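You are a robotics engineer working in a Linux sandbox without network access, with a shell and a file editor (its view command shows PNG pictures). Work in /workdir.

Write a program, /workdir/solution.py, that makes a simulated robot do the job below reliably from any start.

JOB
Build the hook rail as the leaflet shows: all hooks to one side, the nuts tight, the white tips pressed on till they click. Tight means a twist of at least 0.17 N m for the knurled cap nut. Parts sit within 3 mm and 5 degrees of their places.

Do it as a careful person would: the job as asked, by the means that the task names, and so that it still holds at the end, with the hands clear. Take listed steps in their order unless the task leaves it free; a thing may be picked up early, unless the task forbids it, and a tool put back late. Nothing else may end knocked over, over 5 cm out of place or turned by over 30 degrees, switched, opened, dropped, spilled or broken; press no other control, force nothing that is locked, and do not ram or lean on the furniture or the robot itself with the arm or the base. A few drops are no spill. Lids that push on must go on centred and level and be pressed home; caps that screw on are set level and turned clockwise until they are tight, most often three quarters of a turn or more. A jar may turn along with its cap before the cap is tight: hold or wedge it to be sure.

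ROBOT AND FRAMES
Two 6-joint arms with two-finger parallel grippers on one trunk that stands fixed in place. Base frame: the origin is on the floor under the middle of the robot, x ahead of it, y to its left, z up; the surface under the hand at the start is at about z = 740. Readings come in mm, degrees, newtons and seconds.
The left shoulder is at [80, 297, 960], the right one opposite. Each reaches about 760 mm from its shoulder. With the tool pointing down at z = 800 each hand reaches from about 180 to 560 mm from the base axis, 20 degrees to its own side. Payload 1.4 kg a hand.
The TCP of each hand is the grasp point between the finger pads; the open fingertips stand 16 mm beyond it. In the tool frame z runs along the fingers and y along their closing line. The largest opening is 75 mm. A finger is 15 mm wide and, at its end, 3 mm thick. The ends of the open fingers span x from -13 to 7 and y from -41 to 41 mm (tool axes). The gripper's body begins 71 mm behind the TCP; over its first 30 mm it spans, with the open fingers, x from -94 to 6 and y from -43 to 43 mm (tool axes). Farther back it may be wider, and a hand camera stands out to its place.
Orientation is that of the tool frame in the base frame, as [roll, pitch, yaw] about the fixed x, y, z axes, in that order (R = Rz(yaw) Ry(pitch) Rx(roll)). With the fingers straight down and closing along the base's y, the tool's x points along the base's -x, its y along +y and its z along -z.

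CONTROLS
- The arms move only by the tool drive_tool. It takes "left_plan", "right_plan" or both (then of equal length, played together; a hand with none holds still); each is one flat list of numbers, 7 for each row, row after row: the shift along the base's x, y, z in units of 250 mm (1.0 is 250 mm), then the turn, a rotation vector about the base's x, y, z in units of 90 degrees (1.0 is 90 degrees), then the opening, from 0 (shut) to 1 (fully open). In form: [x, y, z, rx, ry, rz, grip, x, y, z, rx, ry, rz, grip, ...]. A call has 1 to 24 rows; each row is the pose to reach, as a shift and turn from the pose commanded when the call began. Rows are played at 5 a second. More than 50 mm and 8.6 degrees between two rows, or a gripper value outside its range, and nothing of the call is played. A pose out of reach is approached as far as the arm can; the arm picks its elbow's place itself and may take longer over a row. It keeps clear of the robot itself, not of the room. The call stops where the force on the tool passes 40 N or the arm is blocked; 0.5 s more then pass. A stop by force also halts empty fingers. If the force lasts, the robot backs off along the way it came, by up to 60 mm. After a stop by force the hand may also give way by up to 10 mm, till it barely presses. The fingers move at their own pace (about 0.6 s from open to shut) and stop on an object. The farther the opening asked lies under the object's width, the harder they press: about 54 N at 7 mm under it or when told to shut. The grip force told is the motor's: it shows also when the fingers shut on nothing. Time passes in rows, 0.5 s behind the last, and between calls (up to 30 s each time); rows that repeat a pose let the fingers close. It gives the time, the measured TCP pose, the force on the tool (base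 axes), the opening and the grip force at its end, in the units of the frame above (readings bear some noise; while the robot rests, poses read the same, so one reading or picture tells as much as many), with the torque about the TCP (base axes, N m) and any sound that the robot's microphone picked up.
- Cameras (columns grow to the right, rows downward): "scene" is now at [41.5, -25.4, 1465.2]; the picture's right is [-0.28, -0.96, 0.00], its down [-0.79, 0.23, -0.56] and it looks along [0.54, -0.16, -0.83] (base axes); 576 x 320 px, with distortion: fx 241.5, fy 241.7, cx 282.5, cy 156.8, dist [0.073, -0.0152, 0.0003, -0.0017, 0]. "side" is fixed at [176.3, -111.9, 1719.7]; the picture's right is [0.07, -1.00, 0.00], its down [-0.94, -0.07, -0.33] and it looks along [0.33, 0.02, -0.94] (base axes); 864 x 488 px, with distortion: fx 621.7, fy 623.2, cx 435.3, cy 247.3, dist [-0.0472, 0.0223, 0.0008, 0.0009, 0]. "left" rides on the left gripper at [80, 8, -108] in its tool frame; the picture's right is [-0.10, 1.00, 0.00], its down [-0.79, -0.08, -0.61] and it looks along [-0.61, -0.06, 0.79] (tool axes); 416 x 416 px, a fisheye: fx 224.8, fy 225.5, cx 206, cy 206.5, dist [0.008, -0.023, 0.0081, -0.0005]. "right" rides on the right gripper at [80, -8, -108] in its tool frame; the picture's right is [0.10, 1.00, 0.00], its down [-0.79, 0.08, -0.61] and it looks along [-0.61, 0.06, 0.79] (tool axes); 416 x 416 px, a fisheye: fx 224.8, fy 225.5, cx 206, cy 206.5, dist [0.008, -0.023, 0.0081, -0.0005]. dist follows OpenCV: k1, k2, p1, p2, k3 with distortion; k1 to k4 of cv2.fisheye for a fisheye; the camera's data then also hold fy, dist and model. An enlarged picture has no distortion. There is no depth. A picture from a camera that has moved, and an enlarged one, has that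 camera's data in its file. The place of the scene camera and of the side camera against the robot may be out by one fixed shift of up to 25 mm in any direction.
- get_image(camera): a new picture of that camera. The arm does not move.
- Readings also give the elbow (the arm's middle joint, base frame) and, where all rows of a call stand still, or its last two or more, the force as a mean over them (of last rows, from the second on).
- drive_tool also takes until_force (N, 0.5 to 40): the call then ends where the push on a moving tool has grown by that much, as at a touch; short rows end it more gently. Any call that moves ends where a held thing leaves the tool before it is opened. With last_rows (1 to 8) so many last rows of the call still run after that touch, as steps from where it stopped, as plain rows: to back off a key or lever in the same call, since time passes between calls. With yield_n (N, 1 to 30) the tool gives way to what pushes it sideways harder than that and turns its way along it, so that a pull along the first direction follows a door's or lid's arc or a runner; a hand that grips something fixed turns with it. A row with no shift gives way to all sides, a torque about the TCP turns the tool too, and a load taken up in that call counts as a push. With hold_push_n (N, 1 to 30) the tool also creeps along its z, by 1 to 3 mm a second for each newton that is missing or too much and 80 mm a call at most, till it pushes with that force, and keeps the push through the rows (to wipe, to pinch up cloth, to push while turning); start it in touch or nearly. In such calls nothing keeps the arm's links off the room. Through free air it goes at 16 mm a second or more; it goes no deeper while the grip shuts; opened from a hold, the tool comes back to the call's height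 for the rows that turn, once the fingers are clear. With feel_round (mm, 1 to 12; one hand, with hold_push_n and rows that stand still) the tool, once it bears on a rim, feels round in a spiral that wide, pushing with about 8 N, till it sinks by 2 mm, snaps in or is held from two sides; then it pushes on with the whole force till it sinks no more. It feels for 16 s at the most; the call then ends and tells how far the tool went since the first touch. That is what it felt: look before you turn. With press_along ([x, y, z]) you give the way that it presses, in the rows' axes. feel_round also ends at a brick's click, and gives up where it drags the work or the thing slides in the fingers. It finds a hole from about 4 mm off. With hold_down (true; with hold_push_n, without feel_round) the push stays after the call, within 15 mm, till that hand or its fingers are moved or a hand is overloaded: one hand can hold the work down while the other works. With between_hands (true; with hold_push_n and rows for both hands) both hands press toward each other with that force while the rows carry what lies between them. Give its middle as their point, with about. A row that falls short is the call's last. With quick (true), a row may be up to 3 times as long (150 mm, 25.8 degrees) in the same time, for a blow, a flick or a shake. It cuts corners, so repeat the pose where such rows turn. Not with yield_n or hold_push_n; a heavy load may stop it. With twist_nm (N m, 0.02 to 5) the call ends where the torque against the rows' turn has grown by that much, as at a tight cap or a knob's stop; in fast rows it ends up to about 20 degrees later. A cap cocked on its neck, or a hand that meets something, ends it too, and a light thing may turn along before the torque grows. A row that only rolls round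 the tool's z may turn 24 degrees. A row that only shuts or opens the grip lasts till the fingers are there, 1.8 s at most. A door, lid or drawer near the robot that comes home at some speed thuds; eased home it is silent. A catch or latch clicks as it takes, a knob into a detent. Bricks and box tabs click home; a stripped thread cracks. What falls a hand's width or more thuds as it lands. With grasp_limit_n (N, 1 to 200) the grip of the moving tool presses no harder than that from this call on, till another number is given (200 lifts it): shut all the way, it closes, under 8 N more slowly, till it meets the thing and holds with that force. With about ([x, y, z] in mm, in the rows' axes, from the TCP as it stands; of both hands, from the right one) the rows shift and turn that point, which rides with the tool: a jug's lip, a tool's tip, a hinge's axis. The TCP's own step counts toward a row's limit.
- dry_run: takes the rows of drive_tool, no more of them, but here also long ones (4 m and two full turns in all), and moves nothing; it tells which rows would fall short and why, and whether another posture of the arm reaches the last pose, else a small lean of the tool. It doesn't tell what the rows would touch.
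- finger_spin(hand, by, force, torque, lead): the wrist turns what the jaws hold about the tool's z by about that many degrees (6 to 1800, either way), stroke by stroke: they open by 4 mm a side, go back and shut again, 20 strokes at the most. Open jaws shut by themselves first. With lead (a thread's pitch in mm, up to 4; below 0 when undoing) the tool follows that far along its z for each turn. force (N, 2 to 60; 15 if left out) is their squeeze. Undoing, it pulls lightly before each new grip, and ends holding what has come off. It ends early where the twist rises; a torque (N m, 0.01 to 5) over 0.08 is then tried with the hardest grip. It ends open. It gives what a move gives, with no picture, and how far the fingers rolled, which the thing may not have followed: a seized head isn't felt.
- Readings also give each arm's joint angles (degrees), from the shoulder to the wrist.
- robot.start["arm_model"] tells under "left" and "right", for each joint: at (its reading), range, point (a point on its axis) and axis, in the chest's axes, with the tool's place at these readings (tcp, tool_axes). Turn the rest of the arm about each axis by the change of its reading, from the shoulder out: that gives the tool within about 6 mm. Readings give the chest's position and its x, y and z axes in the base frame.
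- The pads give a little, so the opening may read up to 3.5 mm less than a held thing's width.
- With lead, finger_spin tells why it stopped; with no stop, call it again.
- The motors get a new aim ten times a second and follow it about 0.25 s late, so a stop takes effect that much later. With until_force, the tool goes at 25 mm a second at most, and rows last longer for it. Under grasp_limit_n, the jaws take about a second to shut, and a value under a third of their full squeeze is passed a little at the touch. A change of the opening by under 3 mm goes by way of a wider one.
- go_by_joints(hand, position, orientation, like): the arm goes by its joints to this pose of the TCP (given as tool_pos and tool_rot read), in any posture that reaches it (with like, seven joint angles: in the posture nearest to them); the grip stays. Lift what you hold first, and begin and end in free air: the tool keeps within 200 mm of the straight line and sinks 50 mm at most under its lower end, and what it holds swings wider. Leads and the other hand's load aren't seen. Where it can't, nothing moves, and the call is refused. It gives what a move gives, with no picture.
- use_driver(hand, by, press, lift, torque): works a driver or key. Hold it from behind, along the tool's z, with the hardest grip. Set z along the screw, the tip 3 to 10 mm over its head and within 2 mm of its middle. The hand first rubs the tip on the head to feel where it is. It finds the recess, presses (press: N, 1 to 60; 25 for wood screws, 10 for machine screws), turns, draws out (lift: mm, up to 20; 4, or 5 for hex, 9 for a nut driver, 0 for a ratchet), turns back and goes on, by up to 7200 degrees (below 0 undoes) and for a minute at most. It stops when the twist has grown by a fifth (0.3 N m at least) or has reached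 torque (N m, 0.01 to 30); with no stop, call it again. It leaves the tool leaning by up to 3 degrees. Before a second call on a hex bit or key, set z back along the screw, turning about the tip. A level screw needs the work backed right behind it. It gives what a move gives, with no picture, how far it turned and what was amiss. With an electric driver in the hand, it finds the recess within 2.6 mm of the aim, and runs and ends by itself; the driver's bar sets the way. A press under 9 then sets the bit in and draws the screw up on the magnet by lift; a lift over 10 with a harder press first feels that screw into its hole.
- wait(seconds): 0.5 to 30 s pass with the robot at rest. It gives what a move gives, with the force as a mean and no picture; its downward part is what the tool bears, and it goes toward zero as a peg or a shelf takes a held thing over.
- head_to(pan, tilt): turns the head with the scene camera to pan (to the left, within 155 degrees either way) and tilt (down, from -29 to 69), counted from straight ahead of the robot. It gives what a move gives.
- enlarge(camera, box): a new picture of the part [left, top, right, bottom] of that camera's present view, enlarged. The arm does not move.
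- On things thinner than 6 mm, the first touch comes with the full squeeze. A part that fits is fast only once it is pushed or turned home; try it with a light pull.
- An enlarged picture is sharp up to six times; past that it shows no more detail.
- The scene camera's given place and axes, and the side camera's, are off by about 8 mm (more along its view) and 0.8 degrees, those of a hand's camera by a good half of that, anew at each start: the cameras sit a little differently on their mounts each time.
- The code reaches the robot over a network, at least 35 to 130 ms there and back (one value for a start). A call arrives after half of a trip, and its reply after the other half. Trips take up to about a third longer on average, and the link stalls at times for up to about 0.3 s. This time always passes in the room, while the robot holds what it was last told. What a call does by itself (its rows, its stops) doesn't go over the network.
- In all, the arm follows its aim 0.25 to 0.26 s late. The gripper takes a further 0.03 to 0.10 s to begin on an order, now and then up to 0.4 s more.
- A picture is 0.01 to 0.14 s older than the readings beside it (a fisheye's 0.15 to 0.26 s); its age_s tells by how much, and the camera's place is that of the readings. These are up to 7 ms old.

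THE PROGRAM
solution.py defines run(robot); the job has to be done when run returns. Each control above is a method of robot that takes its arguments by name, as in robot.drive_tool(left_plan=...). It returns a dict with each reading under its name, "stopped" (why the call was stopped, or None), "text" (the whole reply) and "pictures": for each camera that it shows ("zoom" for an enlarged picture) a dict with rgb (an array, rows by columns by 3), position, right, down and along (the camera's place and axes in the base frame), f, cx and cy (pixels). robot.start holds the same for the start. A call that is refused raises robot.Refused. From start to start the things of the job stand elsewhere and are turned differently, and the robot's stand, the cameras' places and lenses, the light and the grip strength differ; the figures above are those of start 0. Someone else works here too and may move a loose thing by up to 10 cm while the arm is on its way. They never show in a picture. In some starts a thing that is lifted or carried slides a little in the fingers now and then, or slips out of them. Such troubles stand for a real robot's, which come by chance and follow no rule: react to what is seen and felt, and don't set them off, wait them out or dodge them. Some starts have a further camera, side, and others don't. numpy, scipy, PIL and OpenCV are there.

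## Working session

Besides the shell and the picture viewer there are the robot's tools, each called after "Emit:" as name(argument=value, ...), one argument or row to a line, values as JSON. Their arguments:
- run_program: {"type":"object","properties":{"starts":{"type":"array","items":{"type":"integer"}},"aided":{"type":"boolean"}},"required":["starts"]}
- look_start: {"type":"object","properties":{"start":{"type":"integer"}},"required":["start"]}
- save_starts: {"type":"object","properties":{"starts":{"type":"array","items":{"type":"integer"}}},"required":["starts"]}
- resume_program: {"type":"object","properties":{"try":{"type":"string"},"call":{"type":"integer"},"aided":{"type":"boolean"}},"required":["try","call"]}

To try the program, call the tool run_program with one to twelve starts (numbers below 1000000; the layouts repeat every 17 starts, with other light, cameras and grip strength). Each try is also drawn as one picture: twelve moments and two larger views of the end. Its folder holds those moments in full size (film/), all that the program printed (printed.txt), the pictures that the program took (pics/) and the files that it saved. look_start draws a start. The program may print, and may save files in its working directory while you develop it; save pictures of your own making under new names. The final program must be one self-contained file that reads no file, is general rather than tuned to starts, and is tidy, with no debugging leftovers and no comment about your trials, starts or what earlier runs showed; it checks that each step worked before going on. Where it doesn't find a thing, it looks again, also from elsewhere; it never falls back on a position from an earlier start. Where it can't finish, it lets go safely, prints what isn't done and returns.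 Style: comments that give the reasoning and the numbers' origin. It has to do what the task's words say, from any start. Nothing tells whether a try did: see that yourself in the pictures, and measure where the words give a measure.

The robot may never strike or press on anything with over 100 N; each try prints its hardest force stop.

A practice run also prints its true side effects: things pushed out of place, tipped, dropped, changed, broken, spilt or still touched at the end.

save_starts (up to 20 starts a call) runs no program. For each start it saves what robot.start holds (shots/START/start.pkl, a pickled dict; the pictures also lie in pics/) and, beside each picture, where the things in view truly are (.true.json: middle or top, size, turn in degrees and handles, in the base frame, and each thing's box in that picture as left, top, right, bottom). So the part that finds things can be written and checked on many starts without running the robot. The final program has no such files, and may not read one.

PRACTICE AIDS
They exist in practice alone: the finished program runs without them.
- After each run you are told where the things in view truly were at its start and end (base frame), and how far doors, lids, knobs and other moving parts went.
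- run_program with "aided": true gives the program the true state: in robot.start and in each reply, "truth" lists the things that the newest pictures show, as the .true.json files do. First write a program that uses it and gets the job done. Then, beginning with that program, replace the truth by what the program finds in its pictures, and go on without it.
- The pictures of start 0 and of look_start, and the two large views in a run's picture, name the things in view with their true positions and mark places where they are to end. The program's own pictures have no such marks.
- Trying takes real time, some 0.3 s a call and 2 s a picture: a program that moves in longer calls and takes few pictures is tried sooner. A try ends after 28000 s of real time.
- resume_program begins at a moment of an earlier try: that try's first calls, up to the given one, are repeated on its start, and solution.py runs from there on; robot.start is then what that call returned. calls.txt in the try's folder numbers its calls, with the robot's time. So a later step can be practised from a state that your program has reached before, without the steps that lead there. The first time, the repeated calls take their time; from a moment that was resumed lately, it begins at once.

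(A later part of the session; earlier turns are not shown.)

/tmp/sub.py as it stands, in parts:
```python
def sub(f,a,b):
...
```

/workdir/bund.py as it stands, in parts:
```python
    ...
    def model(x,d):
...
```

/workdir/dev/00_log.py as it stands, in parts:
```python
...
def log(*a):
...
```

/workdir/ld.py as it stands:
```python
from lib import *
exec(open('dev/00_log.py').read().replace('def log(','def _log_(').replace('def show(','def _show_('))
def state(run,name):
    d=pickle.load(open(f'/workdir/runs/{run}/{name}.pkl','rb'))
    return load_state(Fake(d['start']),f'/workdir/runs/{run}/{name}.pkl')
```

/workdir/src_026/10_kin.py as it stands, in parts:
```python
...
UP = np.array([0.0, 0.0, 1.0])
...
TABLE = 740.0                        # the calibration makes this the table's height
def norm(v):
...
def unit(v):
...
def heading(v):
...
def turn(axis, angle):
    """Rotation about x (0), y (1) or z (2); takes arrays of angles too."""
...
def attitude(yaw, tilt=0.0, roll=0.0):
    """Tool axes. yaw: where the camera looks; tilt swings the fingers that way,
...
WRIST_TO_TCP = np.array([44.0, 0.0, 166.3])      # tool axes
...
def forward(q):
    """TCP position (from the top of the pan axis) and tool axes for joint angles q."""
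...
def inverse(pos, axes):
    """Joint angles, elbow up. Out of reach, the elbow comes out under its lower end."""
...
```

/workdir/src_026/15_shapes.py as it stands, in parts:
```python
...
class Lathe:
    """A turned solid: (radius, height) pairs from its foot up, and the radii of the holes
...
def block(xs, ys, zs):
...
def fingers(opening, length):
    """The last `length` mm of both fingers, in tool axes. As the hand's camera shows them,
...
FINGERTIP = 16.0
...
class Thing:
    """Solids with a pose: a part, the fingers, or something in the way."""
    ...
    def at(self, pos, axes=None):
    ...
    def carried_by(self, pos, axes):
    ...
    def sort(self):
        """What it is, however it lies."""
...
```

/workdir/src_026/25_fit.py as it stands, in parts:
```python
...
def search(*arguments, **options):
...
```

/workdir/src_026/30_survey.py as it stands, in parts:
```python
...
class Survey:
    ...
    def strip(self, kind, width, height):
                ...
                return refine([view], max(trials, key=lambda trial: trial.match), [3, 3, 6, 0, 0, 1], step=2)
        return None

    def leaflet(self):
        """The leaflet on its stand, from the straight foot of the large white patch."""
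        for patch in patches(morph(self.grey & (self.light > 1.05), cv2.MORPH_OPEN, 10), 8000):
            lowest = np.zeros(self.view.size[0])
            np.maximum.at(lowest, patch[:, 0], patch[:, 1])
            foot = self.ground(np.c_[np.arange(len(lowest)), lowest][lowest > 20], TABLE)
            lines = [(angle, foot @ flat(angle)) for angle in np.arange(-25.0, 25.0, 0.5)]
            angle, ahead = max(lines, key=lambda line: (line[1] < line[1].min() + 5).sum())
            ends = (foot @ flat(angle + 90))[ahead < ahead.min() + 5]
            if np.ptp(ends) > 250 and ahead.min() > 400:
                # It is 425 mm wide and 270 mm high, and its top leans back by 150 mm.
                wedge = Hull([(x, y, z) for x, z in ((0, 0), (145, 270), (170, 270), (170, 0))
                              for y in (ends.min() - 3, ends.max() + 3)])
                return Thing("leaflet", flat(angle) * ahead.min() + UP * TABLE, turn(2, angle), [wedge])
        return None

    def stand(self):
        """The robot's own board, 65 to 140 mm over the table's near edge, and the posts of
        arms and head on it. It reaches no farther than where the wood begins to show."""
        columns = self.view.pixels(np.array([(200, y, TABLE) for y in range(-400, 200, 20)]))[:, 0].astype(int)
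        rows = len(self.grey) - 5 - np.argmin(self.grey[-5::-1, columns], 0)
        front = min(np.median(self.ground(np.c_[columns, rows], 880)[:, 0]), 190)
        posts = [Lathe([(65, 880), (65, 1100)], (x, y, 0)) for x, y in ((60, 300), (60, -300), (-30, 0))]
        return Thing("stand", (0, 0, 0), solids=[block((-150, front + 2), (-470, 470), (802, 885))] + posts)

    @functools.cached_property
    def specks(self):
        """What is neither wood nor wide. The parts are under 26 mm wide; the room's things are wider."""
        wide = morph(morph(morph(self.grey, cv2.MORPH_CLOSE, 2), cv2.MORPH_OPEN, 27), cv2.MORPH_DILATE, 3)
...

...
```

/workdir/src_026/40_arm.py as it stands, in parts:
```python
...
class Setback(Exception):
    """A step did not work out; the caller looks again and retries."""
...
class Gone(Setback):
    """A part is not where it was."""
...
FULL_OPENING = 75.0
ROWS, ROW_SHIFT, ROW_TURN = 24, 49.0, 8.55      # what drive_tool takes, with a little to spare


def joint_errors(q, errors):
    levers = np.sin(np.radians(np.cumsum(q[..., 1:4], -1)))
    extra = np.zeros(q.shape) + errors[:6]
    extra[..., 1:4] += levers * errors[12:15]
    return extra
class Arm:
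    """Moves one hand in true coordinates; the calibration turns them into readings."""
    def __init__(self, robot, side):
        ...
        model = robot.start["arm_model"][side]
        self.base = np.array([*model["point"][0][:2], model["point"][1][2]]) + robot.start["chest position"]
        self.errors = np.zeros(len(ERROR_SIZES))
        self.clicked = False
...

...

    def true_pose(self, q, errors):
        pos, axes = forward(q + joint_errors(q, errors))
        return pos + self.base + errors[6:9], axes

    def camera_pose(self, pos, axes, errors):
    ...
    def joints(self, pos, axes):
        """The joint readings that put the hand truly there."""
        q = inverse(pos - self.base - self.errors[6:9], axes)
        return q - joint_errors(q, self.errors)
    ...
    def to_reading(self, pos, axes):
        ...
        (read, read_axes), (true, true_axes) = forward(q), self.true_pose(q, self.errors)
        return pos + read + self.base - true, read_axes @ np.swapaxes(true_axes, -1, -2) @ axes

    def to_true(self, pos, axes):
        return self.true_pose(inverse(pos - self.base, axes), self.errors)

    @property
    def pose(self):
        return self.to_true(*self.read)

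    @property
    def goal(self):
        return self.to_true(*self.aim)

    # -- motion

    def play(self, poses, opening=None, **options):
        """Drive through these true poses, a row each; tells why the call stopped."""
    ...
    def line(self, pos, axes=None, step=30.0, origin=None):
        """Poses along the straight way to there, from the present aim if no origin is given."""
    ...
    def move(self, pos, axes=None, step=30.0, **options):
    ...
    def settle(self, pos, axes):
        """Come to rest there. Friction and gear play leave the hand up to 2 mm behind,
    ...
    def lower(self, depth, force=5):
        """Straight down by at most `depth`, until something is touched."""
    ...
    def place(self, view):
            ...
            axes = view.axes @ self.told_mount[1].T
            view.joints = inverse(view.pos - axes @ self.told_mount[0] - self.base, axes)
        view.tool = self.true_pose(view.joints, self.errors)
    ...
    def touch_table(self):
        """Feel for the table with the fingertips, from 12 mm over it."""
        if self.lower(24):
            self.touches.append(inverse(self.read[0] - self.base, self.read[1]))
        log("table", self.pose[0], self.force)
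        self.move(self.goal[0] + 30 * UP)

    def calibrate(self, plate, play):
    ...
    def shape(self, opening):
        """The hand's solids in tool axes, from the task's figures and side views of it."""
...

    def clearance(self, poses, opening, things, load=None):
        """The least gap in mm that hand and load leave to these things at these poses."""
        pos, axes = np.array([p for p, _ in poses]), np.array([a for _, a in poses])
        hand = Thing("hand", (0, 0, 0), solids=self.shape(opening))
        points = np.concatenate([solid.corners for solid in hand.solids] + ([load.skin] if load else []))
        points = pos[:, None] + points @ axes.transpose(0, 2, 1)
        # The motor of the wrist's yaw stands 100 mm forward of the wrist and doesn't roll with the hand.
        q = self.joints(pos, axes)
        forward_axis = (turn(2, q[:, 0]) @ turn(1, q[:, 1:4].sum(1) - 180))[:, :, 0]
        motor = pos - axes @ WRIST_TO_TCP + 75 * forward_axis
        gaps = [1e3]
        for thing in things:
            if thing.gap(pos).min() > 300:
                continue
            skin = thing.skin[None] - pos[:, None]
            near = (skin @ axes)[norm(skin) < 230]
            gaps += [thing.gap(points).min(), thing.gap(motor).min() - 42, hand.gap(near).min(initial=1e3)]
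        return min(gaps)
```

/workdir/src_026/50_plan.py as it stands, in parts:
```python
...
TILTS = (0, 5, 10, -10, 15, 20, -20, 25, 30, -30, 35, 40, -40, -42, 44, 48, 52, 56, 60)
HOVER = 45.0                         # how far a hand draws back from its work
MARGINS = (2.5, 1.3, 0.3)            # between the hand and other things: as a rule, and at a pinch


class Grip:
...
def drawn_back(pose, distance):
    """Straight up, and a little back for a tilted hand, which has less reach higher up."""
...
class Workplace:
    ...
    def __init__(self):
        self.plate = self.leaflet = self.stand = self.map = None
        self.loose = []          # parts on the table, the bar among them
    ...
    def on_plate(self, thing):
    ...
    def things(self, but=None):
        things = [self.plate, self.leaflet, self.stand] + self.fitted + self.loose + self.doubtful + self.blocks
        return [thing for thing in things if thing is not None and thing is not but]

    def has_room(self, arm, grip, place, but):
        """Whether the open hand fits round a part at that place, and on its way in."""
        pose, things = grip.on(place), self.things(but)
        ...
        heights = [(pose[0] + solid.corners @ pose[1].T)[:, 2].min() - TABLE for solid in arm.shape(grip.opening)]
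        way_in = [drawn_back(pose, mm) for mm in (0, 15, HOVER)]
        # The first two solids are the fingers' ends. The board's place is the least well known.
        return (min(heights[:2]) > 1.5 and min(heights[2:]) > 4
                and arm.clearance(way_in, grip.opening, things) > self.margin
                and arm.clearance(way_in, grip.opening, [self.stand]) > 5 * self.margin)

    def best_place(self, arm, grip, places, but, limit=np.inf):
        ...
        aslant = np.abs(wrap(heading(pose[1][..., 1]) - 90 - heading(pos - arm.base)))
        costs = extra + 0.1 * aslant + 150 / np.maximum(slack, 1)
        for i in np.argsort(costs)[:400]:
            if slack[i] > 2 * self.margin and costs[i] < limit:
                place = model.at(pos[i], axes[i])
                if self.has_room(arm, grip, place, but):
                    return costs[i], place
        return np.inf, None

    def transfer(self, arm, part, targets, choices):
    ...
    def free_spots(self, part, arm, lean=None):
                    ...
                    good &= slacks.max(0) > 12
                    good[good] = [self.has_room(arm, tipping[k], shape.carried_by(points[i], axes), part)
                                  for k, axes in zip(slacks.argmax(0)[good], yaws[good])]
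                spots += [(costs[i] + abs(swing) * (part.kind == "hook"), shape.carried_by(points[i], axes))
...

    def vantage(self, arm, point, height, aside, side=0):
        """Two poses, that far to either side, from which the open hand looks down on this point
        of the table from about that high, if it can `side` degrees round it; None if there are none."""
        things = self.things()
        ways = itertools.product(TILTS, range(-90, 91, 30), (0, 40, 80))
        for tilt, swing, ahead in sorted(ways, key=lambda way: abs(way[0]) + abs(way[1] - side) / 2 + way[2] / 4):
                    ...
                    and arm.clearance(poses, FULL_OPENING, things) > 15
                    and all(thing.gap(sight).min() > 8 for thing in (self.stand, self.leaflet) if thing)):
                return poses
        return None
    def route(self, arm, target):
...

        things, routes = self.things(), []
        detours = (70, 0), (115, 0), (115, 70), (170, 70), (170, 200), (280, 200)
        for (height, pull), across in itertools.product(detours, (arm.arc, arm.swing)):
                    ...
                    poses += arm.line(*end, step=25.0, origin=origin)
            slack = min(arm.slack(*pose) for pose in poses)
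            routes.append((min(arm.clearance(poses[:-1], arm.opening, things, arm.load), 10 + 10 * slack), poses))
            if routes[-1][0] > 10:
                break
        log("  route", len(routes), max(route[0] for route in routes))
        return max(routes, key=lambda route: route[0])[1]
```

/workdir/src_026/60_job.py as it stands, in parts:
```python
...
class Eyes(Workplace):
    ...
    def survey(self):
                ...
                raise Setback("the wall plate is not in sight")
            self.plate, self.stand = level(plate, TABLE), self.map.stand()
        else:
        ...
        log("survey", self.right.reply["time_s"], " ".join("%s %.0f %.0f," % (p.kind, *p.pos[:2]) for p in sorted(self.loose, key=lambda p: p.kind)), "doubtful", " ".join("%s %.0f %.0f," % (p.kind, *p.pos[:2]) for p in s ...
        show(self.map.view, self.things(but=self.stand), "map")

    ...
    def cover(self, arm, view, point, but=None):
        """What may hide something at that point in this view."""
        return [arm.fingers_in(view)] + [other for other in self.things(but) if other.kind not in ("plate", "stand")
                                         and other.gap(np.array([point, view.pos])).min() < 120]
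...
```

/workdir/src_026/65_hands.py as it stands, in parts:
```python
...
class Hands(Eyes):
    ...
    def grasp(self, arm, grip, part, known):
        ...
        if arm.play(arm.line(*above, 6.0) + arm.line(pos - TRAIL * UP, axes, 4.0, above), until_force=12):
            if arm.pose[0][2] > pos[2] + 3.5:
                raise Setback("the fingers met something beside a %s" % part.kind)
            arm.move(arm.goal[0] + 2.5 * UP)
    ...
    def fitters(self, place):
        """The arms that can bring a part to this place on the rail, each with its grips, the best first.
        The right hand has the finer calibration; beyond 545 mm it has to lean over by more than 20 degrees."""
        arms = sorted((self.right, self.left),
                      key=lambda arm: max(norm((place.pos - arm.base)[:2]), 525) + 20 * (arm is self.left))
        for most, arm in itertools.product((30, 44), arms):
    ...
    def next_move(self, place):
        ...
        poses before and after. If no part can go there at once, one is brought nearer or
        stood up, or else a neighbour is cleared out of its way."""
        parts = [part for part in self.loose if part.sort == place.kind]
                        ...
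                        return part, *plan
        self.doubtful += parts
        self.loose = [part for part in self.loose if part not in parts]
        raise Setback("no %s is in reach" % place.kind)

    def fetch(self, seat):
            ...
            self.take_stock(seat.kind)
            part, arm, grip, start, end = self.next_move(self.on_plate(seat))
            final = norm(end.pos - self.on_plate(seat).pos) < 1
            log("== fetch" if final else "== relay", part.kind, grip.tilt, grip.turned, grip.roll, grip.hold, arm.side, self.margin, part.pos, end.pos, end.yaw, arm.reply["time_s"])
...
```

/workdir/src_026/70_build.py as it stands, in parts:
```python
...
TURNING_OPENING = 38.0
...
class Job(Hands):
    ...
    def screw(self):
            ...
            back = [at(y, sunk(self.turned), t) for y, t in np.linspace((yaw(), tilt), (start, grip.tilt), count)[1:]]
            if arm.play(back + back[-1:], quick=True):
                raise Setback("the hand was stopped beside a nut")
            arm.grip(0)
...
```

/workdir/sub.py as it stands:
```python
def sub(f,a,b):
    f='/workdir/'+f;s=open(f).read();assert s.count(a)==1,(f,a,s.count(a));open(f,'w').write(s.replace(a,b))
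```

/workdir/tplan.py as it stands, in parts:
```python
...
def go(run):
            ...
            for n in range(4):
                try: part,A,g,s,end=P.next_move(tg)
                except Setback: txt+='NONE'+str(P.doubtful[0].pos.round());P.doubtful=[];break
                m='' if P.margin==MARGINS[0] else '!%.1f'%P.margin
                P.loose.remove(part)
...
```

```bash
cd /workdir && cat sub.py && cat > /tmp/ed1.py <<'E'
import sys;sys.path.insert(0,'/workdir')
from sub import sub
A='src/40_arm.py'
sub(A,'''ROWS, ROW_SHIFT, ROW_TURN = 24, 49.0, 8.55      # what drive_tool takes, with a little to spare
''','''ROWS, ROW_SHIFT, ROW_TURN = 24, 49.0, 8.55      # what drive_tool takes, with a little to spare
# The robot's own board, which hangs over the table's near edge, and the posts of arms and head
# on it. As dry_run tells, the robot lets no hand nearer to them than 13 mm, going by its readings.
BODY = Thing("body", (0, 0, 0), solids=[block((-150, 152), (-470, 470), (802, 885))] + [
    Lathe([(55, 880), (55, 1100)], (x, y, 0)) for x, y in ((60, 300), (60, -300), (-30, 0))])
BODY_ROOM = 13.0
''')
sub(A,'''        self.base = np.array([*model["point"][0][:2], model["point"][1][2]]) + robot.start["chest position"]
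''','''        self.told_base = np.array([*model["point"][0][:2], model["point"][1][2]]) + robot.start["chest position"]
''')
sub(A,'''    def true_pose(self, q, errors):
        pos, axes = forward(q + joint_errors(q, errors))
        return pos + self.base + errors[6:9], axes
''','''    @property
    def base(self):
        """The top of the pan axis."""
        return self.told_base + self.errors[6:9]

    def true_pose(self, q, errors):
        pos, axes = forward(q + joint_errors(q, errors))
        return pos + self.told_base + errors[6:9], axes
''')
sub(A,"q = inverse(pos - self.base - self.errors[6:9], axes)","q = inverse(pos - self.base, axes)")
sub(A,"return pos + read + self.base - true,","return pos + read + self.told_base - true,")
sub(A,"return self.true_pose(inverse(pos - self.base, axes), self.errors)","return self.true_pose(inverse(pos - self.told_base, axes), self.errors)")
sub(A,"self.told_mount[0] - self.base, axes)","self.told_mount[0] - self.told_base, axes)")
sub(A,'''        """Feel for the table with the fingertips, from 12 mm over it."""
        if self.lower(24):
            self.touches.append(inverse(self.read[0] - self.base, self.read[1]))
        log("table", self.pose[0], self.force)
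        self.move(self.goal[0] + 30 * UP)
''','''        """Feel for the table with the fingertips, from 12 mm over it. The joints' friction
        can pass for a touch, so one counts only where a second push gets no farther."""
        start, last = self.goal[0], None
        for _ in range(4):
            if not self.lower(self.goal[0][2] - start[2] + 24):
                break
            log("table", self.pose[0], self.force)
            if last and last[0][2] - self.read[0][2] < 1.5:
                self.touches.append(inverse(last[0] - self.told_base, last[1]))
                break
            last = self.read
        self.move(start + 18 * UP)
''')
s=open(A).read();i=s.index('    def clearance(')
open(A,'w').write(s[:i]+'''    def clearance(self, poses, opening, things, load=None):
        """The least gap in mm that hand and load leave at these poses to these things, or have to spare at the robot's body."""
        pos, axes = np.array([p for p, _ in poses]), np.array([a for _, a in poses])
        hand = Thing("hand", (0, 0, 0), solids=self.shape(opening))
        corners = np.concatenate([solid.corners for solid in hand.solids] + ([load.skin] if load else []))
        # The motor of the wrist's yaw stands 100 mm forward of the wrist and doesn't roll with the hand.
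        q = self.joints(pos, axes)
        motor = 75 * (turn(2, q[:, 0]) @ turn(1, q[:, 1:4].sum(1) - 180))[:, :, 0] - axes @ WRIST_TO_TCP

        def gap(thing, pos, axes):
            if thing.gap(pos).min() > 300:
                return 100
            skin = thing.skin[None] - pos[:, None]
            return min(thing.gap(pos[:, None] + corners @ axes.transpose(0, 2, 1)).min(), thing.gap(pos + motor).min() - 42,
                       hand.gap((skin @ axes)[norm(skin) < 230]).min(initial=100))

        return min([gap(BODY, *self.to_reading(pos, axes)) - BODY_ROOM] + [gap(thing, pos, axes) for thing in things])
''')

S='src/30_survey.py'
s=open(S).read();i=s.index('    def stand(self)');j=s.index('    @functools.cached_property\n    def specks')
open(S,'w').write(s[:i]+s[j:])

P='src/50_plan.py'
sub(P,"self.plate = self.leaflet = self.stand = self.map = None","self.plate = self.leaflet = self.map = None")
sub(P,"[self.plate, self.leaflet, self.stand] + self.fitted","[self.plate, self.leaflet] + self.fitted")
sub(P,'''    def has_room(self, arm, grip, place, but):
        """Whether the open hand fits round a part at that place, and on its way in."""''','''    def room_round(self, arm, grip, place, but):
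        """How many mm the open hand has to spare round a part at that place, and on its way in."""''')
sub(P,'''        way_in = [drawn_back(pose, mm) for mm in (0, 15, HOVER)]
        # The first two solids are the fingers' ends. The board's place is the least well known.
        return (min(heights[:2]) > 1.5 and min(heights[2:]) > 4
                and arm.clearance(way_in, grip.opening, things) > self.margin
                and arm.clearance(way_in, grip.opening, [self.stand]) > 5 * self.margin)
''','''        if min(heights[:2]) < 1.5 or min(heights[2:]) < 4:         # the first two solids are the fingers' ends
            return 0
        return arm.clearance([drawn_back(pose, mm) for mm in (0, 15, HOVER)], grip.opening, things)
''')
sub(P,'''        costs = extra + 0.1 * aslant + 150 / np.maximum(slack, 1)
        for i in np.argsort(costs)[:400]:
            if slack[i] > 2 * self.margin and costs[i] < limit:
                place = model.at(pos[i], axes[i])
                if self.has_room(arm, grip, place, but):
                    return costs[i], place
        return np.inf, None
''','''        costs = extra + 0.1 * aslant + np.maximum(aslant - 75, 0) + 150 / np.maximum(slack, 1)
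        best = limit, None
        for i in np.argsort(costs)[:400]:
            if slack[i] > 2 * self.margin and costs[i] < best[0]:
                place = model.at(pos[i], axes[i])
                room = self.room_round(arm, grip, place, but)
                cost = costs[i] + 3 * max(ROOMY - room, 0)
                if room > self.margin and cost < best[0]:
                    best = cost, place
        return best
''')
sub(P,'''MARGINS = (2.5, 1.3, 0.3)            # between the hand and other things: as a rule, and at a pinch
''','''MARGINS = (2.5, 1.3, 0.3)            # between the hand and other things: as a rule, and at a pinch
ROOMY = 9.0                          # a gap that covers all doubt about their places
''')
sub(P,'''[self.has_room(arm, tipping[k], shape.carried_by(points[i], axes), part)
''','''[self.room_round(arm, tipping[k], shape.carried_by(points[i], axes), part) > self.margin
''')
sub(P,'''                    and all(thing.gap(sight).min() > 8 for thing in (self.stand, self.leaflet) if thing)):
''','''                    and all(thing.gap(sight).min() > 8 for thing in screens if thing)):
''')
sub(P,'''        things = self.things()
        ways = itertools.product(TILTS''','''        things, screens = self.things(), (BODY.at(arm.base - arm.told_base), self.leaflet)
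        ways = itertools.product(TILTS''')
sub(P,'''        things, routes = self.things(), []
''','''        def safety(poses):
            slack = min(arm.slack(*pose) for pose in poses)
            return min(arm.clearance(poses, arm.opening, things, arm.load), 10 + 10 * slack)

        things, routes = self.things(), []
''')
sub(P,'''            slack = min(arm.slack(*pose) for pose in poses)
            routes.append((min(arm.clearance(poses[:-1], arm.opening, things, arm.load), 10 + 10 * slack), poses))
            if routes[-1][0] > 10:
                break
        log("  route", len(routes), max(route[0] for route in routes))
        return max(routes, key=lambda route: route[0])[1]
''','''            routes.append((safety(poses[:-1]), poses))
            if routes[-1][0] > 10:
                break
        best, poses = max(routes, key=lambda route: route[0])
        log("  route", len(routes), best)
        if best < 0 and best < safety([arm.goal]) - 2:       # from a tight spot, the hand has to get out
            raise Setback("the %s hand has no clear way" % arm.side)
        return poses
''')
sub(P,'''    def vantage(self''','''    def shoving(self, arm, part):
        """Where the shut fingers can get behind the part, and the shift by which they then slide it into
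        the open; None if there is no way. Leaning over the part, they get under the robot's board too."""
        points, room = self.open_table(but=part)
        shifts, others = (points - part.skin.mean(0)) * [1, 1, 0], self.things(but=part)
        costs = np.where((room > 25) & (np.abs(norm(shifts) - 80) < 45), norm(shifts) - 2 * np.minimum(room, 60), np.inf)
        ends = Thing("fingers", (0, 0, 0), solids=fingers(0, 60))
        for shift in shifts[np.argsort(costs)[:np.isfinite(costs).sum()]]:
            trail = part.skin[::3] + np.linspace(0.15 * shift, shift, 12)[:, None] + UP
            if min(thing.gap(trail).min() for thing in others) < 0:
                continue
            for lean, tilt, side in itertools.product((0, 25, 40, 50), (0, 25), (-1, 1)):
                axes = attitude(heading(shift) + 90 * side, tilt, lean * side)
                lowest = (ends.skin @ axes[2]).min()
                pos = (part.skin.mean(0) - axes @ [-2, 0, FINGERTIP]) * [1, 1, 0] + UP * (TABLE + 4 - lowest)
                pos = next(pos for pos in pos - np.outer(range(8, 100, 2), unit(shift))
                           if ends.at(pos, axes).gap(part.skin).min() > 5)
                poses = [(pos - mm * axes[:, 2], axes) for mm in (60, 30, 0)]
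                poses += [(pos + share * shift, axes) for share in (0.25, 0.5, 0.75, 1)]
                if min(arm.slack(*pose) for pose in poses) > 5 and arm.clearance(poses, 0, others) > 4:
                    return (pos, axes), shift
        return None

    def vantage(self''')

J='src/60_job.py'
sub(J,"self.plate, self.stand = level(plate, TABLE), self.map.stand()","self.plate = level(plate, TABLE)")
s=open(J).read().replace("self.things(but=self.stand)","self.things()").replace('other.kind not in ("plate", "stand")','other.kind != "plate"');open(J,'w').write(s)

H='src/65_hands.py'
sub(H,'''beyond 545 mm it has to lean over by more than 20 degrees."""''','''beyond 535 mm it has to lean over by more than 20 degrees."""''')
sub(H,"[:2]), 525) + 20 * (arm is self.left))","[:2]), 515) + 20 * (arm is self.left))")
sub(H,'''        stood up, or else a neighbour is cleared out of its way."""''','''        stood up, or else a neighbour is cleared out of its way. None if no grip serves."""''')
sub(H,'''        self.doubtful += parts
        self.loose = [part for part in self.loose if part not in parts]
        raise Setback("no %s is in reach" % place.kind)
''','''        return None

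    def shove(self, sort):
        """Slide a part of this sort into the open with the back of the shut fingers."""
        parts = [part for part in self.loose if part.sort == sort]
        plans = ((part, arm, self.shoving(arm, part)) for part in parts for arm in (self.right, self.left) if sort != "bar")
        part, arm, plan = next((found for found in plans if found[2]), (None, None, None))
        self.forget(lambda other: other in parts)
        self.doubtful += parts
        if not plan:
            raise Setback("no %s is in reach" % sort)
        (pos, axes), shift = plan
        log("== shove", part.kind, arm.side, part.pos, shift, axes[:, 2], arm.reply["time_s"])
        hover = pos - 60 * axes[:, 2], axes
        self.travel(arm, hover, opening=0)
        arm.settle(*hover)
        found = self.sight_part(arm, part, 14, [3, 3, 1.5, 0, 0], 10, but=part)
        log("look", part.kind, found.pos - part.pos, found.match)
        if found.match < LEAST_MATCH.get(part.kind, 0.3):
            raise Gone("a %s is not where it was" % part.kind)
        if arm.move(pos + (found.pos - part.pos) * [1, 1, 0], step=5.0, until_force=8):
            arm.move(arm.goal[0] + 2.5 * UP)
        log("behind", arm.pose[0] - pos, arm.force)
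        start = arm.goal[0]
        arm.move(start + shift, step=5.0, until_force=12)
        log("shoved", arm.pose[0] - pos, arm.force)
        self.doubtful[self.doubtful.index(part)] = found.at(found.pos + arm.goal[0] - start - 7 * unit(shift))
        back = arm.goal[0] - 4 * unit(shift), axes
        arm.play([back] + arm.line(back[0] - 60 * axes[:, 2], axes, 15.0, back))
''')
sub(H,'''            part, arm, grip, start, end = self.next_move(self.on_plate(seat))
''','''            move = self.next_move(self.on_plate(seat))
            if not move:
                self.shove(seat.kind)
                continue
            part, arm, grip, start, end = move
''')
sub(H,'''            if arm.pose[0][2] > pos[2] + 3.5:
''','''            log("met", arm.pose[0] - pos, arm.force)
            if arm.pose[0][2] > pos[2] + 3.5:
''')

B='src/70_build.py'
sub(B,'''            if arm.play(back + back[-1:], quick=True):
''','''            if min(arm.slack(*pose) for pose in back) < 2 or arm.clearance(back, TURNING_OPENING, self.things(but=self.fitted[-1])) < 0.5:
                # The first grip may lie outside the strokes' range; then the way leads over the nut.
                log("over the nut")
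                self.release(arm, TURNING_OPENING)
                self.travel(arm, drawn_back(back[-1], HOVER))
                arm.settle(*drawn_back(back[-1], 24))
                stopped = arm.move(*back[-1], step=4.0, until_force=12)
            else:
                stopped = arm.play(back + back[-1:], quick=True)
            if stopped:
''')
E
python3 /tmp/ed1.py && sed -i '/J.stand=J.map.stand()/d' dev/00_log.py && grep -n "stand\b" src/*.py | cut -c1-150; grep -n "has_room" src/*.py *.py
```

```text
def sub(f,a,b):
    f='/workdir/'+f;s=open(f).read();assert s.count(a)==1,(f,a,s.count(a));open(f,'w').write(s.replace(a,b))
src/30_survey.py:83:        """The leaflet on its stand, from the straight foot of the large white patch."""
src/60_job.py:85:        # At first all parts stand upright; one that turns up later may have fallen.
src/60_job.py:272:        # The studs stand in one line and leave open how the table leans about it.
src/65_hands.py:202:        raise Setback("no %s comes to stand where a hand can take it to the rail" % seat.kind)
solution.py:1167:    def has_room(self, arm, grip, place, but):
solution.py:1195:                if self.has_room(arm, grip, place, but):
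solution.py:1247:                    good[good] = [self.has_room(arm, tipping[k], shape.carried_by(points[i], axes), part)
```

```bash
cd /workdir && python3 - <<'E'
from sub import sub
sub('src/70_build.py',"self.things(but=self.fitted[-1])) < 0.5","self.things()) < 0.5")
sub('src/50_plan.py',"safety(poses[:-1])","safety(poses[:-1] or poses)")
sub('tplan.py',"""                try: part,A,g,s,end=P.next_move(tg)
                except Setback: txt+='NONE'+str(P.doubtful[0].pos.round());P.doubtful=[];break
""","""                mv=P.next_move(tg)
                if not mv:
                    part=next(p for p in P.loose if p.sort==kind);pl=P.shoving(P.right,part) or P.shoving(P.left,part)
                    txt+='SHOVE'+str(part.pos.round())+(str(pl[1].round())+str(pl[0][1][:,2].round(2)) if pl else 'NONE')
                    if not pl: break
                    P.loose.remove(part);P.loose.append(part.at(part.pos+pl[1]));continue
                part,A,g,s,end=mv
""")
E
cat > /tmp/t3.py <<'E'
import sys,re;sys.path.insert(0,'/workdir')
from ld import *
import time
J=state('026_start44','nut');A=J.right;E=A.errors.copy();A.errors[:]=0
a=pickle.load(open('/workdir/runs/028_start44/probe.pkl','rb'))
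cs=[]
for (yaw,tilt,roll,y,z,op,x,t) in a:
    m=re.search(r"short: row 2 \(row 2: the arm would meet the robot's body; short by ([\d.]+) mm",t)
    if m: cs.append(A.clearance([(np.array([x+float(m.group(1)),y,z],float),attitude(yaw,tilt,roll))],op,[]))
print(np.sort(cs)[-14:].round(1),len(cs))
A.errors[:]=E
J.map.bare
for run,pos in (('026_start44',(190.1,-241,740)),('026_start44',(175,-241,740)),('026_start44',(165,-100,740)),('026_start35',(185.1,-48.3,740))):
    J=state(run,'nut');J.loose=[Thing('tip',pos)];seat=J.on_plate(seats('tip')[3]);J.fitted+=[J.on_plate(s) for s in seats('tip')[:3]]
    t=time.time();mv=J.next_move(seat);print(run,pos,mv and (mv[1].side,mv[2].tilt,J.margin,mv[3].yaw,mv[4].pos),time.time()-t)
    for A in (J.right,J.left):
        t=time.time();pl=J.shoving(A,J.loose[0]);print('  ',A.side,pl and (pl[0][0].round(),pl[0][1][:,2].round(2),pl[1].round()),round(time.time()-t,1))
    print('  view',[bool(J.vantage(A,np.array(pos,float),60,25)) for A in (J.right,J.left)],[J.viewpoint(np.array(p,float),130,0)[0].side for p in SWEEP[:6]])
E
OMP_NUM_THREADS=1 python3 /tmp/t3.py
```

```text
[-1.1 -1.  -1.  -0.4  0.1  0.3  0.4  0.6  1.   4.6  4.6  5.   5.7  7.8] 188
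026_start44 (190.1, -241, 740) None 24.79369831085205
   right None 2.4
   left None 0.7
  view [True, False] ['right', 'right', 'right', 'right', 'left', 'left']
026_start44 (175, -241, 740) None 22.953288078308105
   right None 1.4
   left None 0.4
  view [True, False] ['right', 'right', 'right', 'right', 'left', 'left']
026_start44 (165, -100, 740) None 64.390460729599
   right None 0.8
   left None 0.7
  view [True, False] ['right', 'right', 'right', 'right', 'left', 'left']
026_start35 (185.1, -48.3, 740) ('right', -40, 2.5, np.float64(0.0), array([ 280., -100.,  740.])) 2.7075705528259277
   right (array([169., -59., 760.]), array([-0.63,  0.36, -0.69]), array([75.,  8., -0.])) 0.1
   left (array([163., -42., 758.]), array([-0.64, -0.5 , -0.58]), array([75.,  8., -0.])) 0.1
  view [True, True] ['right', 'right', 'right', 'right', 'left', 'left']
```

```bash
cd /workdir && OMP_NUM_THREADS=1 timeout 560 python3 tplan.py runs/026_start* runs/024_start{19,20,22,25,28,33} 2>&1 | cut -c1-330
```

```text
026_start34 | spacer F30 l15>F0 l0>F0 l25>F0 | bar F5(90,-12) | hook F15(210,0) F5 F20 r0>F0 | nut F15[10:204] F30[0:204] l0>F0[0:204] l52>F0[0:204] | tip F0 F0 F0 F15 5s
026_start35 | spacer F0 F5 F15 F20 | bar F0(90,0) | hook F-10 F0 F5 rp0>F0 | nut F0[0:204] F0[0:204] F30[0:204] r40>F0[0:204] | tip F0 F0 F0 r-40>F0 7s
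026_start38 | spacer F0 F0 F0 F0 | bar F0(90,0) | hook F0 F0(150,0) F20(195,0) r0>F0(165,0) | nut F0[0:204] F0[0:204] F25[0:204] l0>F0[0:204] | tip F0 F0 F10 F25 5s
026_start40 | spacer F0 F15 F25 F30 | bar F0(90,0) | hook F0 F0 F0 rp0>F0 | nut F0[0:204] F0[0:204] F0[0:204] - | tip F0 F0 F0 F15 4s
026_start41 | spacer F0 F0 F0 F25 | bar F10(90,0) | hook F0 F0(150,0) F5 F20(210,0) | nut F0[0:204] F15[0:204] F30[0:204] l0>F0[0:204] | tip F0 F0 F0 F25 3s
026_start43 | spacer F10 F0 F0 l15>F0 | bar F5(90,-8) | hook F0(-30,0) F0(150,0) F10 r0>F0(195,0) | nut F10[10:204] F15[0:204] F30[0:204] l40>F0[0:204] | tip F0 F0 F0 F0 5s
026_start44 | spacer F0 F0 F15 F25 | bar F0(90,0) | hook F0(165,0) F0(165,0) F0 F0(150,0) | nut F0[0:204] F0[0:204] F30[0:204] l0>F0[0:204] | tip F0 F0 F0 - 4s
026_start46 | spacer F0 F30 l15>F0 l0>F0 | bar F0(90,-4) | hook F0 F0 F0 r20>F0(165,0) | nut F20[0:204] F20[0:204] l0>F0[0:204] - | tip F0 F0 F0 F30 4s
026_start47 | spacer F0 F15 F30 l20>F0 | bar F20(90,0) | hook F0 r0>F0 r0>F0(165,0) r20>F0(165,0) | nut F0[0:204] F30[0:204] l0>F0[0:204] l0>F0[0:204] | tip F20 F20 F30 F30 6s
026_start48 | spacer LEFT0 F30 r35>F0 l0>F0 | bar F5(90,-12) | hook r0>LEFT10 F10(210,0) F0(195,0) rp40>F0 | nut LEFT0[5:204] F10[10:204] l10>F0[0:204] l25>F0[0:204] | tip LEFT15 F0 F0 F0 4s
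026_start49 | spacer F0 F25 F30 l0>F0 | bar F0(90,-8) | hook F0 F0 F25 F25 | nut F0[0:204] F0[0:204] F0[0:204] F15[0:204] | tip F0 F0 F0 F15 3s
026_start65 | spacer LEFT0 F30 r35>F0 l0>F0 | bar F10(90,-8) | hook r0>LEFT10 F10(210,0) F0(195,0) rp40>F0 | nut LEFT10[10:204] F10[10:204] l10>F0[0:204] l25>F0[0:204] | tip LEFT15 F0 F0 F0 4s
024_start19 | spacer F20 F30 l0>F0 l25>F0 | bar F5(90,-12) | hook F10 F0 F25 rp0>F0 | nut F10[10:204] F0[0:204] F0[0:204] - | tip F0 F0 F0 F10 6s
024_start20 | spacer F0 F0 F20 F30 | bar F0(90,0) | hook F0(195,0) F0(165,0) F20 rp0>F0 | nut F0[0:204] F15[0:204] l10>F0[0:204] l35>F0[0:204] | tip F0 F0 F0 F15 5s
024_start22 | spacer F0 F0 F0 F20 | bar F0(90,-8) | hook F0(-30,0) r0>F0 r0>F0 r48>F0(165,0) | nut F0[5:204] F0[0:204] F15[0:204] F30[0:204] | tip F0 F10 r35>F0 l30>F0 7s
024_start25 | spacer F-30 l0>F0 l25>F0 l15>F0 | bar F10(90,-4) | hook F0(-30,0) F0 r0>F0(165,0) r10>F0 | nut F10[10:204] F-20[0:204] l0>F0[0:204] l0>F0[0:204] | tip F0 F0 F25 - 8s
024_start28 | spacer F0 F25 F30 r35>F0 | bar F0(90,-8) | hook F5 F5 r0>F0(165,0) rp52>F0 | nut F0[0:204] F0[0:204] F20[0:204] l0>F0[0:204] | tip F0 F10 F0 r35>F0 5s
024_start33 | spacer F20 r40>F0 l0>F0 l40>F0 | bar F0(90,-12) | hook F15(195,0) F10(210,0) F0(210,0) rp56>F5 | nut F15[20:153] F10[5:204] l48>F0[0:204] l0>F0[0:204] | tip F0 F0 F30 l10>F0 6s
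```

```bash
cd /workdir
cat > /tmp/t4.py <<'E'
import sys,re;sys.path.insert(0,'/workdir')
from ld import *
J=state('026_start44','nut');part=Thing('tip',(190.1,-241,740));J.loose=[part];J.fitted+=[J.on_plate(s) for s in seats('tip')[:3]];arm=J.right
others=J.things(but=part);ends=Thing("fingers",(0,0,0),solids=fingers(0,60))
for shift in np.array([[70.,0,0],[70,40,0],[70,-60,0]]):
  for lean,tilt,side in itertools.product((25,40,50),(0,25,-20),(-1,1)):
    axes=attitude(heading(shift)+90*side,tilt,lean*side)
    lowest=(ends.skin@axes[2]).min()
    pos=(part.skin.mean(0)-axes@[-2,0,FINGERTIP])*[1,1,0]+UP*(TABLE+4-lowest)
    pos=next(pos for pos in pos-np.outer(range(8,100,2),unit(shift)) if ends.at(pos,axes).gap(part.skin).min()>5)
    poses=[(pos-mm*axes[:,2],axes) for mm in (60,30,0)]+[(pos+s*shift,axes) for s in (.25,.5,.75,1)]
    print(shift[:2],lean,tilt,side,pos.round(),'slack',[int(arm.slack(*p)) for p in poses],'body',[int(arm.clearance([p],0,[])) for p in poses[:4]],'things',[int(arm.clearance([p],0,others)) for p in poses[3:]])
E
OMP_NUM_THREADS=1 python3 /tmp/t4.py
```

```text
[70.  0.] 25 0 -1 [ 173. -239.  760.] slack [11, 8, 6, 8, 10, 13, 15] body [4, -5, -18, 0] things [0, 16, 22, 25]
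[70.  0.] 25 0 1 [ 173. -243.  760.] slack [13, 11, 9, 11, 13, 15, 17] body [4, -4, -17, 0] things [0, 17, 24, 24]
[70.  0.] 25 25 -1 [ 176. -232.  761.] slack [0, 0, 2, 3, 5, 6, 8] body [2, -6, -18, 0] things [0, 16, 18, 18]
[70.  0.] 25 25 1 [ 176. -250.  761.] slack [11, 9, 7, 9, 11, 13, 15] body [0, -8, -20, -2] things [-2, 15, 27, 26]
[70.  0.] 25 -20 -1 [ 175. -245.  760.] slack [11, 8, 6, 9, 11, 13, 15] body [-7, -20, -23, -15] things [-15, 0, 10, 12]
[70.  0.] 25 -20 1 [ 175. -237.  760.] slack [18, 16, 14, 15, 17, 19, 21] body [-4, -17, -21, -12] things [-12, 0, -7, -7]
[70.  0.] 40 0 -1 [ 170. -239.  758.] slack [17, 15, 12, 15, 17, 19, 22] body [11, 6, 0, 14] things [-12, -12, -10, -10]
[70.  0.] 40 0 1 [ 170. -243.  758.] slack [20, 17, 15, 17, 19, 21, 24] body [10, 6, 0, 13] things [-8, -10, -8, -8]
[70.  0.] 40 25 -1 [ 173. -232.  760.] slack [7, 8, 9, 10, 11, 12, 13] body [11, 7, 0, 13] things [-14, -16, -11, -11]
[70.  0.] 40 25 1 [ 173. -250.  760.] slack [18, 15, 13, 15, 17, 20, 22] body [9, 5, -2, 11] things [-7, -7, -5, -5]
[70.  0.] 40 -20 -1 [ 172. -245.  759.] slack [17, 14, 12, 14, 16, 19, 21] body [10, -1, -20, -2] things [-2, 1, 1, 0]
[70.  0.] 40 -20 1 [ 172. -237.  759.] slack [18, 21, 18, 20, 22, 24, 22] body [12, 1, -17, 0] things [-5, -21, -29, -22]
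[70.  0.] 50 0 -1 [ 164. -239.  757.] slack [16, 19, 16, 18, 21, 21, 18] body [12, 8, 1, 14] things [-28, -20, -32, -33]
[70.  0.] 50 0 1 [ 164. -243.  757.] slack [15, 21, 18, 20, 23, 20, 17] body [11, 8, 1, 13] things [-18, -15, -19, -23]
[70.  0.] 50 25 -1 [ 169. -232.  758.] slack [8, 12, 13, 14, 14, 14, 11] body [13, 9, 2, 15] things [-24, -19, -25, -28]
[70.  0.] 50 25 1 [ 169. -250.  758.] slack [15, 19, 17, 19, 21, 21, 18] body [11, 7, 0, 13] things [-22, -23, -31, -27]
[70.  0.] 50 -20 -1 [ 166. -245.  757.] slack [19, 18, 15, 17, 20, 22, 21] body [11, 2, -14, 3] things [-3, -9, -24, -24]
[70.  0.] 50 -20 1 [ 166. -237.  757.] slack [11, 18, 21, 22, 19, 16, 13] body [13, 4, -12, 4] things [-16, -32, -33, -29]
[70. 40.] 25 0 -1 [ 174. -248.  760.] slack [13, 10, 8, 11, 13, 16, 18] body [-1, -14, -31, -13] things [-13, -1, 11, 13]
[70. 40.] 25 0 1 [ 176. -251.  760.] slack [12, 10, 8, 10, 13, 15, 18] body [-15, -28, -54, -40] things [-40, -23, -5, 12]
[70. 40.] 25 25 -1 [ 172. -242.  761.] slack [13, 11, 8, 11, 13, 16, 19] body [-38, -52, -48, -40] things [-40, -39, -22, -4]
[70. 40.] 25 25 1 [ 182. -256.  761.] slack [9, 11, 10, 12, 14, 17, 18] body [11, 0, -20, -3] things [-3, 7, 16, -1]
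[70. 40.] 25 -20 -1 [ 179. -252.  760.] slack [16, 13, 11, 14, 16, 18, 21] body [5, 2, -2, 9] things [-1, 0, 0, 1]
[70. 40.] 25 -20 1 [ 175. -245.  760.] slack [14, 12, 10, 12, 14, 17, 19] body [-45, -48, -46, -47] things [-47, -40, -23, -10]
[70. 40.] 40 0 -1 [ 172. -249.  758.] slack [20, 17, 15, 17, 20, 23, 24] body [3, 0, -10, 6] things [-17, -18, -10, -10]
[70. 40.] 40 0 1 [ 174. -253.  758.] slack [19, 16, 14, 17, 19, 22, 24] body [-6, -23, -40, -22] things [-22, -8, -13, -7]
[70. 40.] 40 25 -1 [ 171. -242.  760.] slack [18, 17, 15, 17, 20, 23, 21] body [-35, -50, -38, -36] things [-36, -24, -16, -8]
[70. 40.] 40 25 1 [ 179. -257.  760.] slack [15, 16, 16, 18, 19, 20, 19] body [15, 7, -3, 11] things [-18, -18, -9, -10]
[70. 40.] 40 -20 -1 [ 176. -253.  759.] slack [19, 19, 17, 19, 21, 24, 22] body [11, 7, 2, 12] things [-20, -21, -11, -12]
[70. 40.] 40 -20 1 [ 171. -248.  759.] slack [20, 17, 15, 17, 20, 22, 24] body [-37, -49, -48, -43] things [-43, -28, -19, -1]
[70. 40.] 50 0 -1 [ 167. -252.  757.] slack [14, 21, 18, 21, 21, 18, 14] body [4, 2, -2, 8] things [-38, -20, -20, -10]
[70. 40.] 50 0 1 [ 169. -256.  757.] slack [14, 20, 18, 20, 22, 18, 14] body [2, -11, -32, -14] things [-14, -15, -17, -11]
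[70. 40.] 50 25 -1 [ 167. -244.  758.] slack [11, 18, 19, 21, 18, 15, 11] body [-29, -41, -30, -31] things [-31, -20, -20, -9]
[70. 40.] 50 25 1 [ 176. -259.  758.] slack [9, 16, 19, 20, 17, 13, 10] body [18, 10, 0, 12] things [-33, -17, -15, -14]
[70. 40.] 50 -20 -1 [ 171. -256.  757.] slack [13, 19, 20, 22, 20, 16, 13] body [12, 7, 3, 12] things [-29, -25, -25, -25]
[70. 40.] 50 -20 1 [ 168. -250.  757.] slack [14, 21, 18, 21, 22, 18, 15] body [-38, -46, -45, -34] things [-34, -28, -13, -4]
[ 70. -60.] 25 0 -1 [ 178. -228.  760.] slack [0, -2, -5, 0, 3, 6, 8] body [-24, -39, -53, -53] things [-53, -36, -18, -1]
[ 70. -60.] 25 0 1 [ 176. -231.  760.] slack [11, 9, 7, 9, 11, 14, 16] body [-3, -19, -35, -19] things [-19, -2, 6, 11]
[ 70. -60.] 25 25 -1 [ 183. -224.  761.] slack [-19, -20, -20, -16, -12, -9, -6] body [13, 0, -19, -10] things [-10, 1, 7, -1]
[ 70. -60.] 25 25 1 [ 174. -238.  761.] slack [3, 1, 0, 2, 5, 8, 10] body [-50, -52, -54, -53] things [-53, -39, -32, -16]
[ 70. -60.] 25 -20 -1 [ 176. -234.  760.] slack [1, 0, -2, 0, 3, 5, 8] body [-54, -48, -47, -48] things [-48, -48, -42, -24]
[ 70. -60.] 25 -20 1 [ 179. -227.  760.] slack [20, 17, 15, 17, 18, 20, 22] body [6, 2, 0, 10] things [-5, -6, -3, -2]
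[ 70. -60.] 40 0 -1 [ 176. -227.  758.] slack [9, 7, 5, 7, 10, 11, 13] body [-15, -29, -52, -38] things [-38, -20, -2, 15]
[ 70. -60.] 40 0 1 [ 174. -230.  758.] slack [16, 14, 12, 14, 17, 19, 22] body [0, -5, -20, -2] things [-3, -5, -4, -9]
[ 70. -60.] 40 25 -1 [ 183. -223.  760.] slack [-5, -6, -6, -4, -1, 0, 2] body [17, 6, -5, 5] things [-14, -14, -12, -10]
[ 70. -60.] 40 25 1 [ 171. -236.  760.] slack [10, 7, 5, 8, 11, 14, 17] body [-51, -52, -44, -43] things [-43, -28, -24, -6]
[ 70. -60.] 40 -20 -1 [ 174. -232.  759.] slack [7, 5, 3, 6, 9, 11, 14] body [-52, -50, -49, -49] things [-49, -45, -29, -17]
[ 70. -60.] 40 -20 1 [ 179. -227.  759.] slack [20, 21, 19, 21, 23, 25, 21] body [11, 5, 2, 14] things [-29, -31, -14, -6]
[ 70. -60.] 50 0 -1 [ 172. -223.  757.] slack [13, 12, 10, 12, 13, 15, 16] body [-12, -30, -48, -30] things [-30, -12, 5, 8]
[ 70. -60.] 50 0 1 [ 169. -226.  757.] slack [20, 17, 15, 17, 20, 23, 22] body [2, 0, -14, 3] things [-29, -29, -26, -10]
[ 70. -60.] 50 25 -1 [ 179. -220.  758.] slack [1, 1, 0, 2, 4, 6, 7] body [19, 8, -3, 10] things [-43, -21, -18, -9]
[ 70. -60.] 50 25 1 [ 168. -233.  758.] slack [14, 11, 9, 12, 15, 18, 21] body [-52, -46, -36, -36] things [-36, -23, -17, -2]
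[ 70. -60.] 50 -20 -1 [ 170. -228.  757.] slack [11, 8, 7, 9, 12, 15, 18] body [-47, -48, -47, -47] things [-47, -38, -30, -13]
[ 70. -60.] 50 -20 1 [ 174. -223.  757.] slack [14, 21, 21, 23, 21, 17, 14] body [11, 7, 3, 12] things [-31, -25, -24, -27]
```

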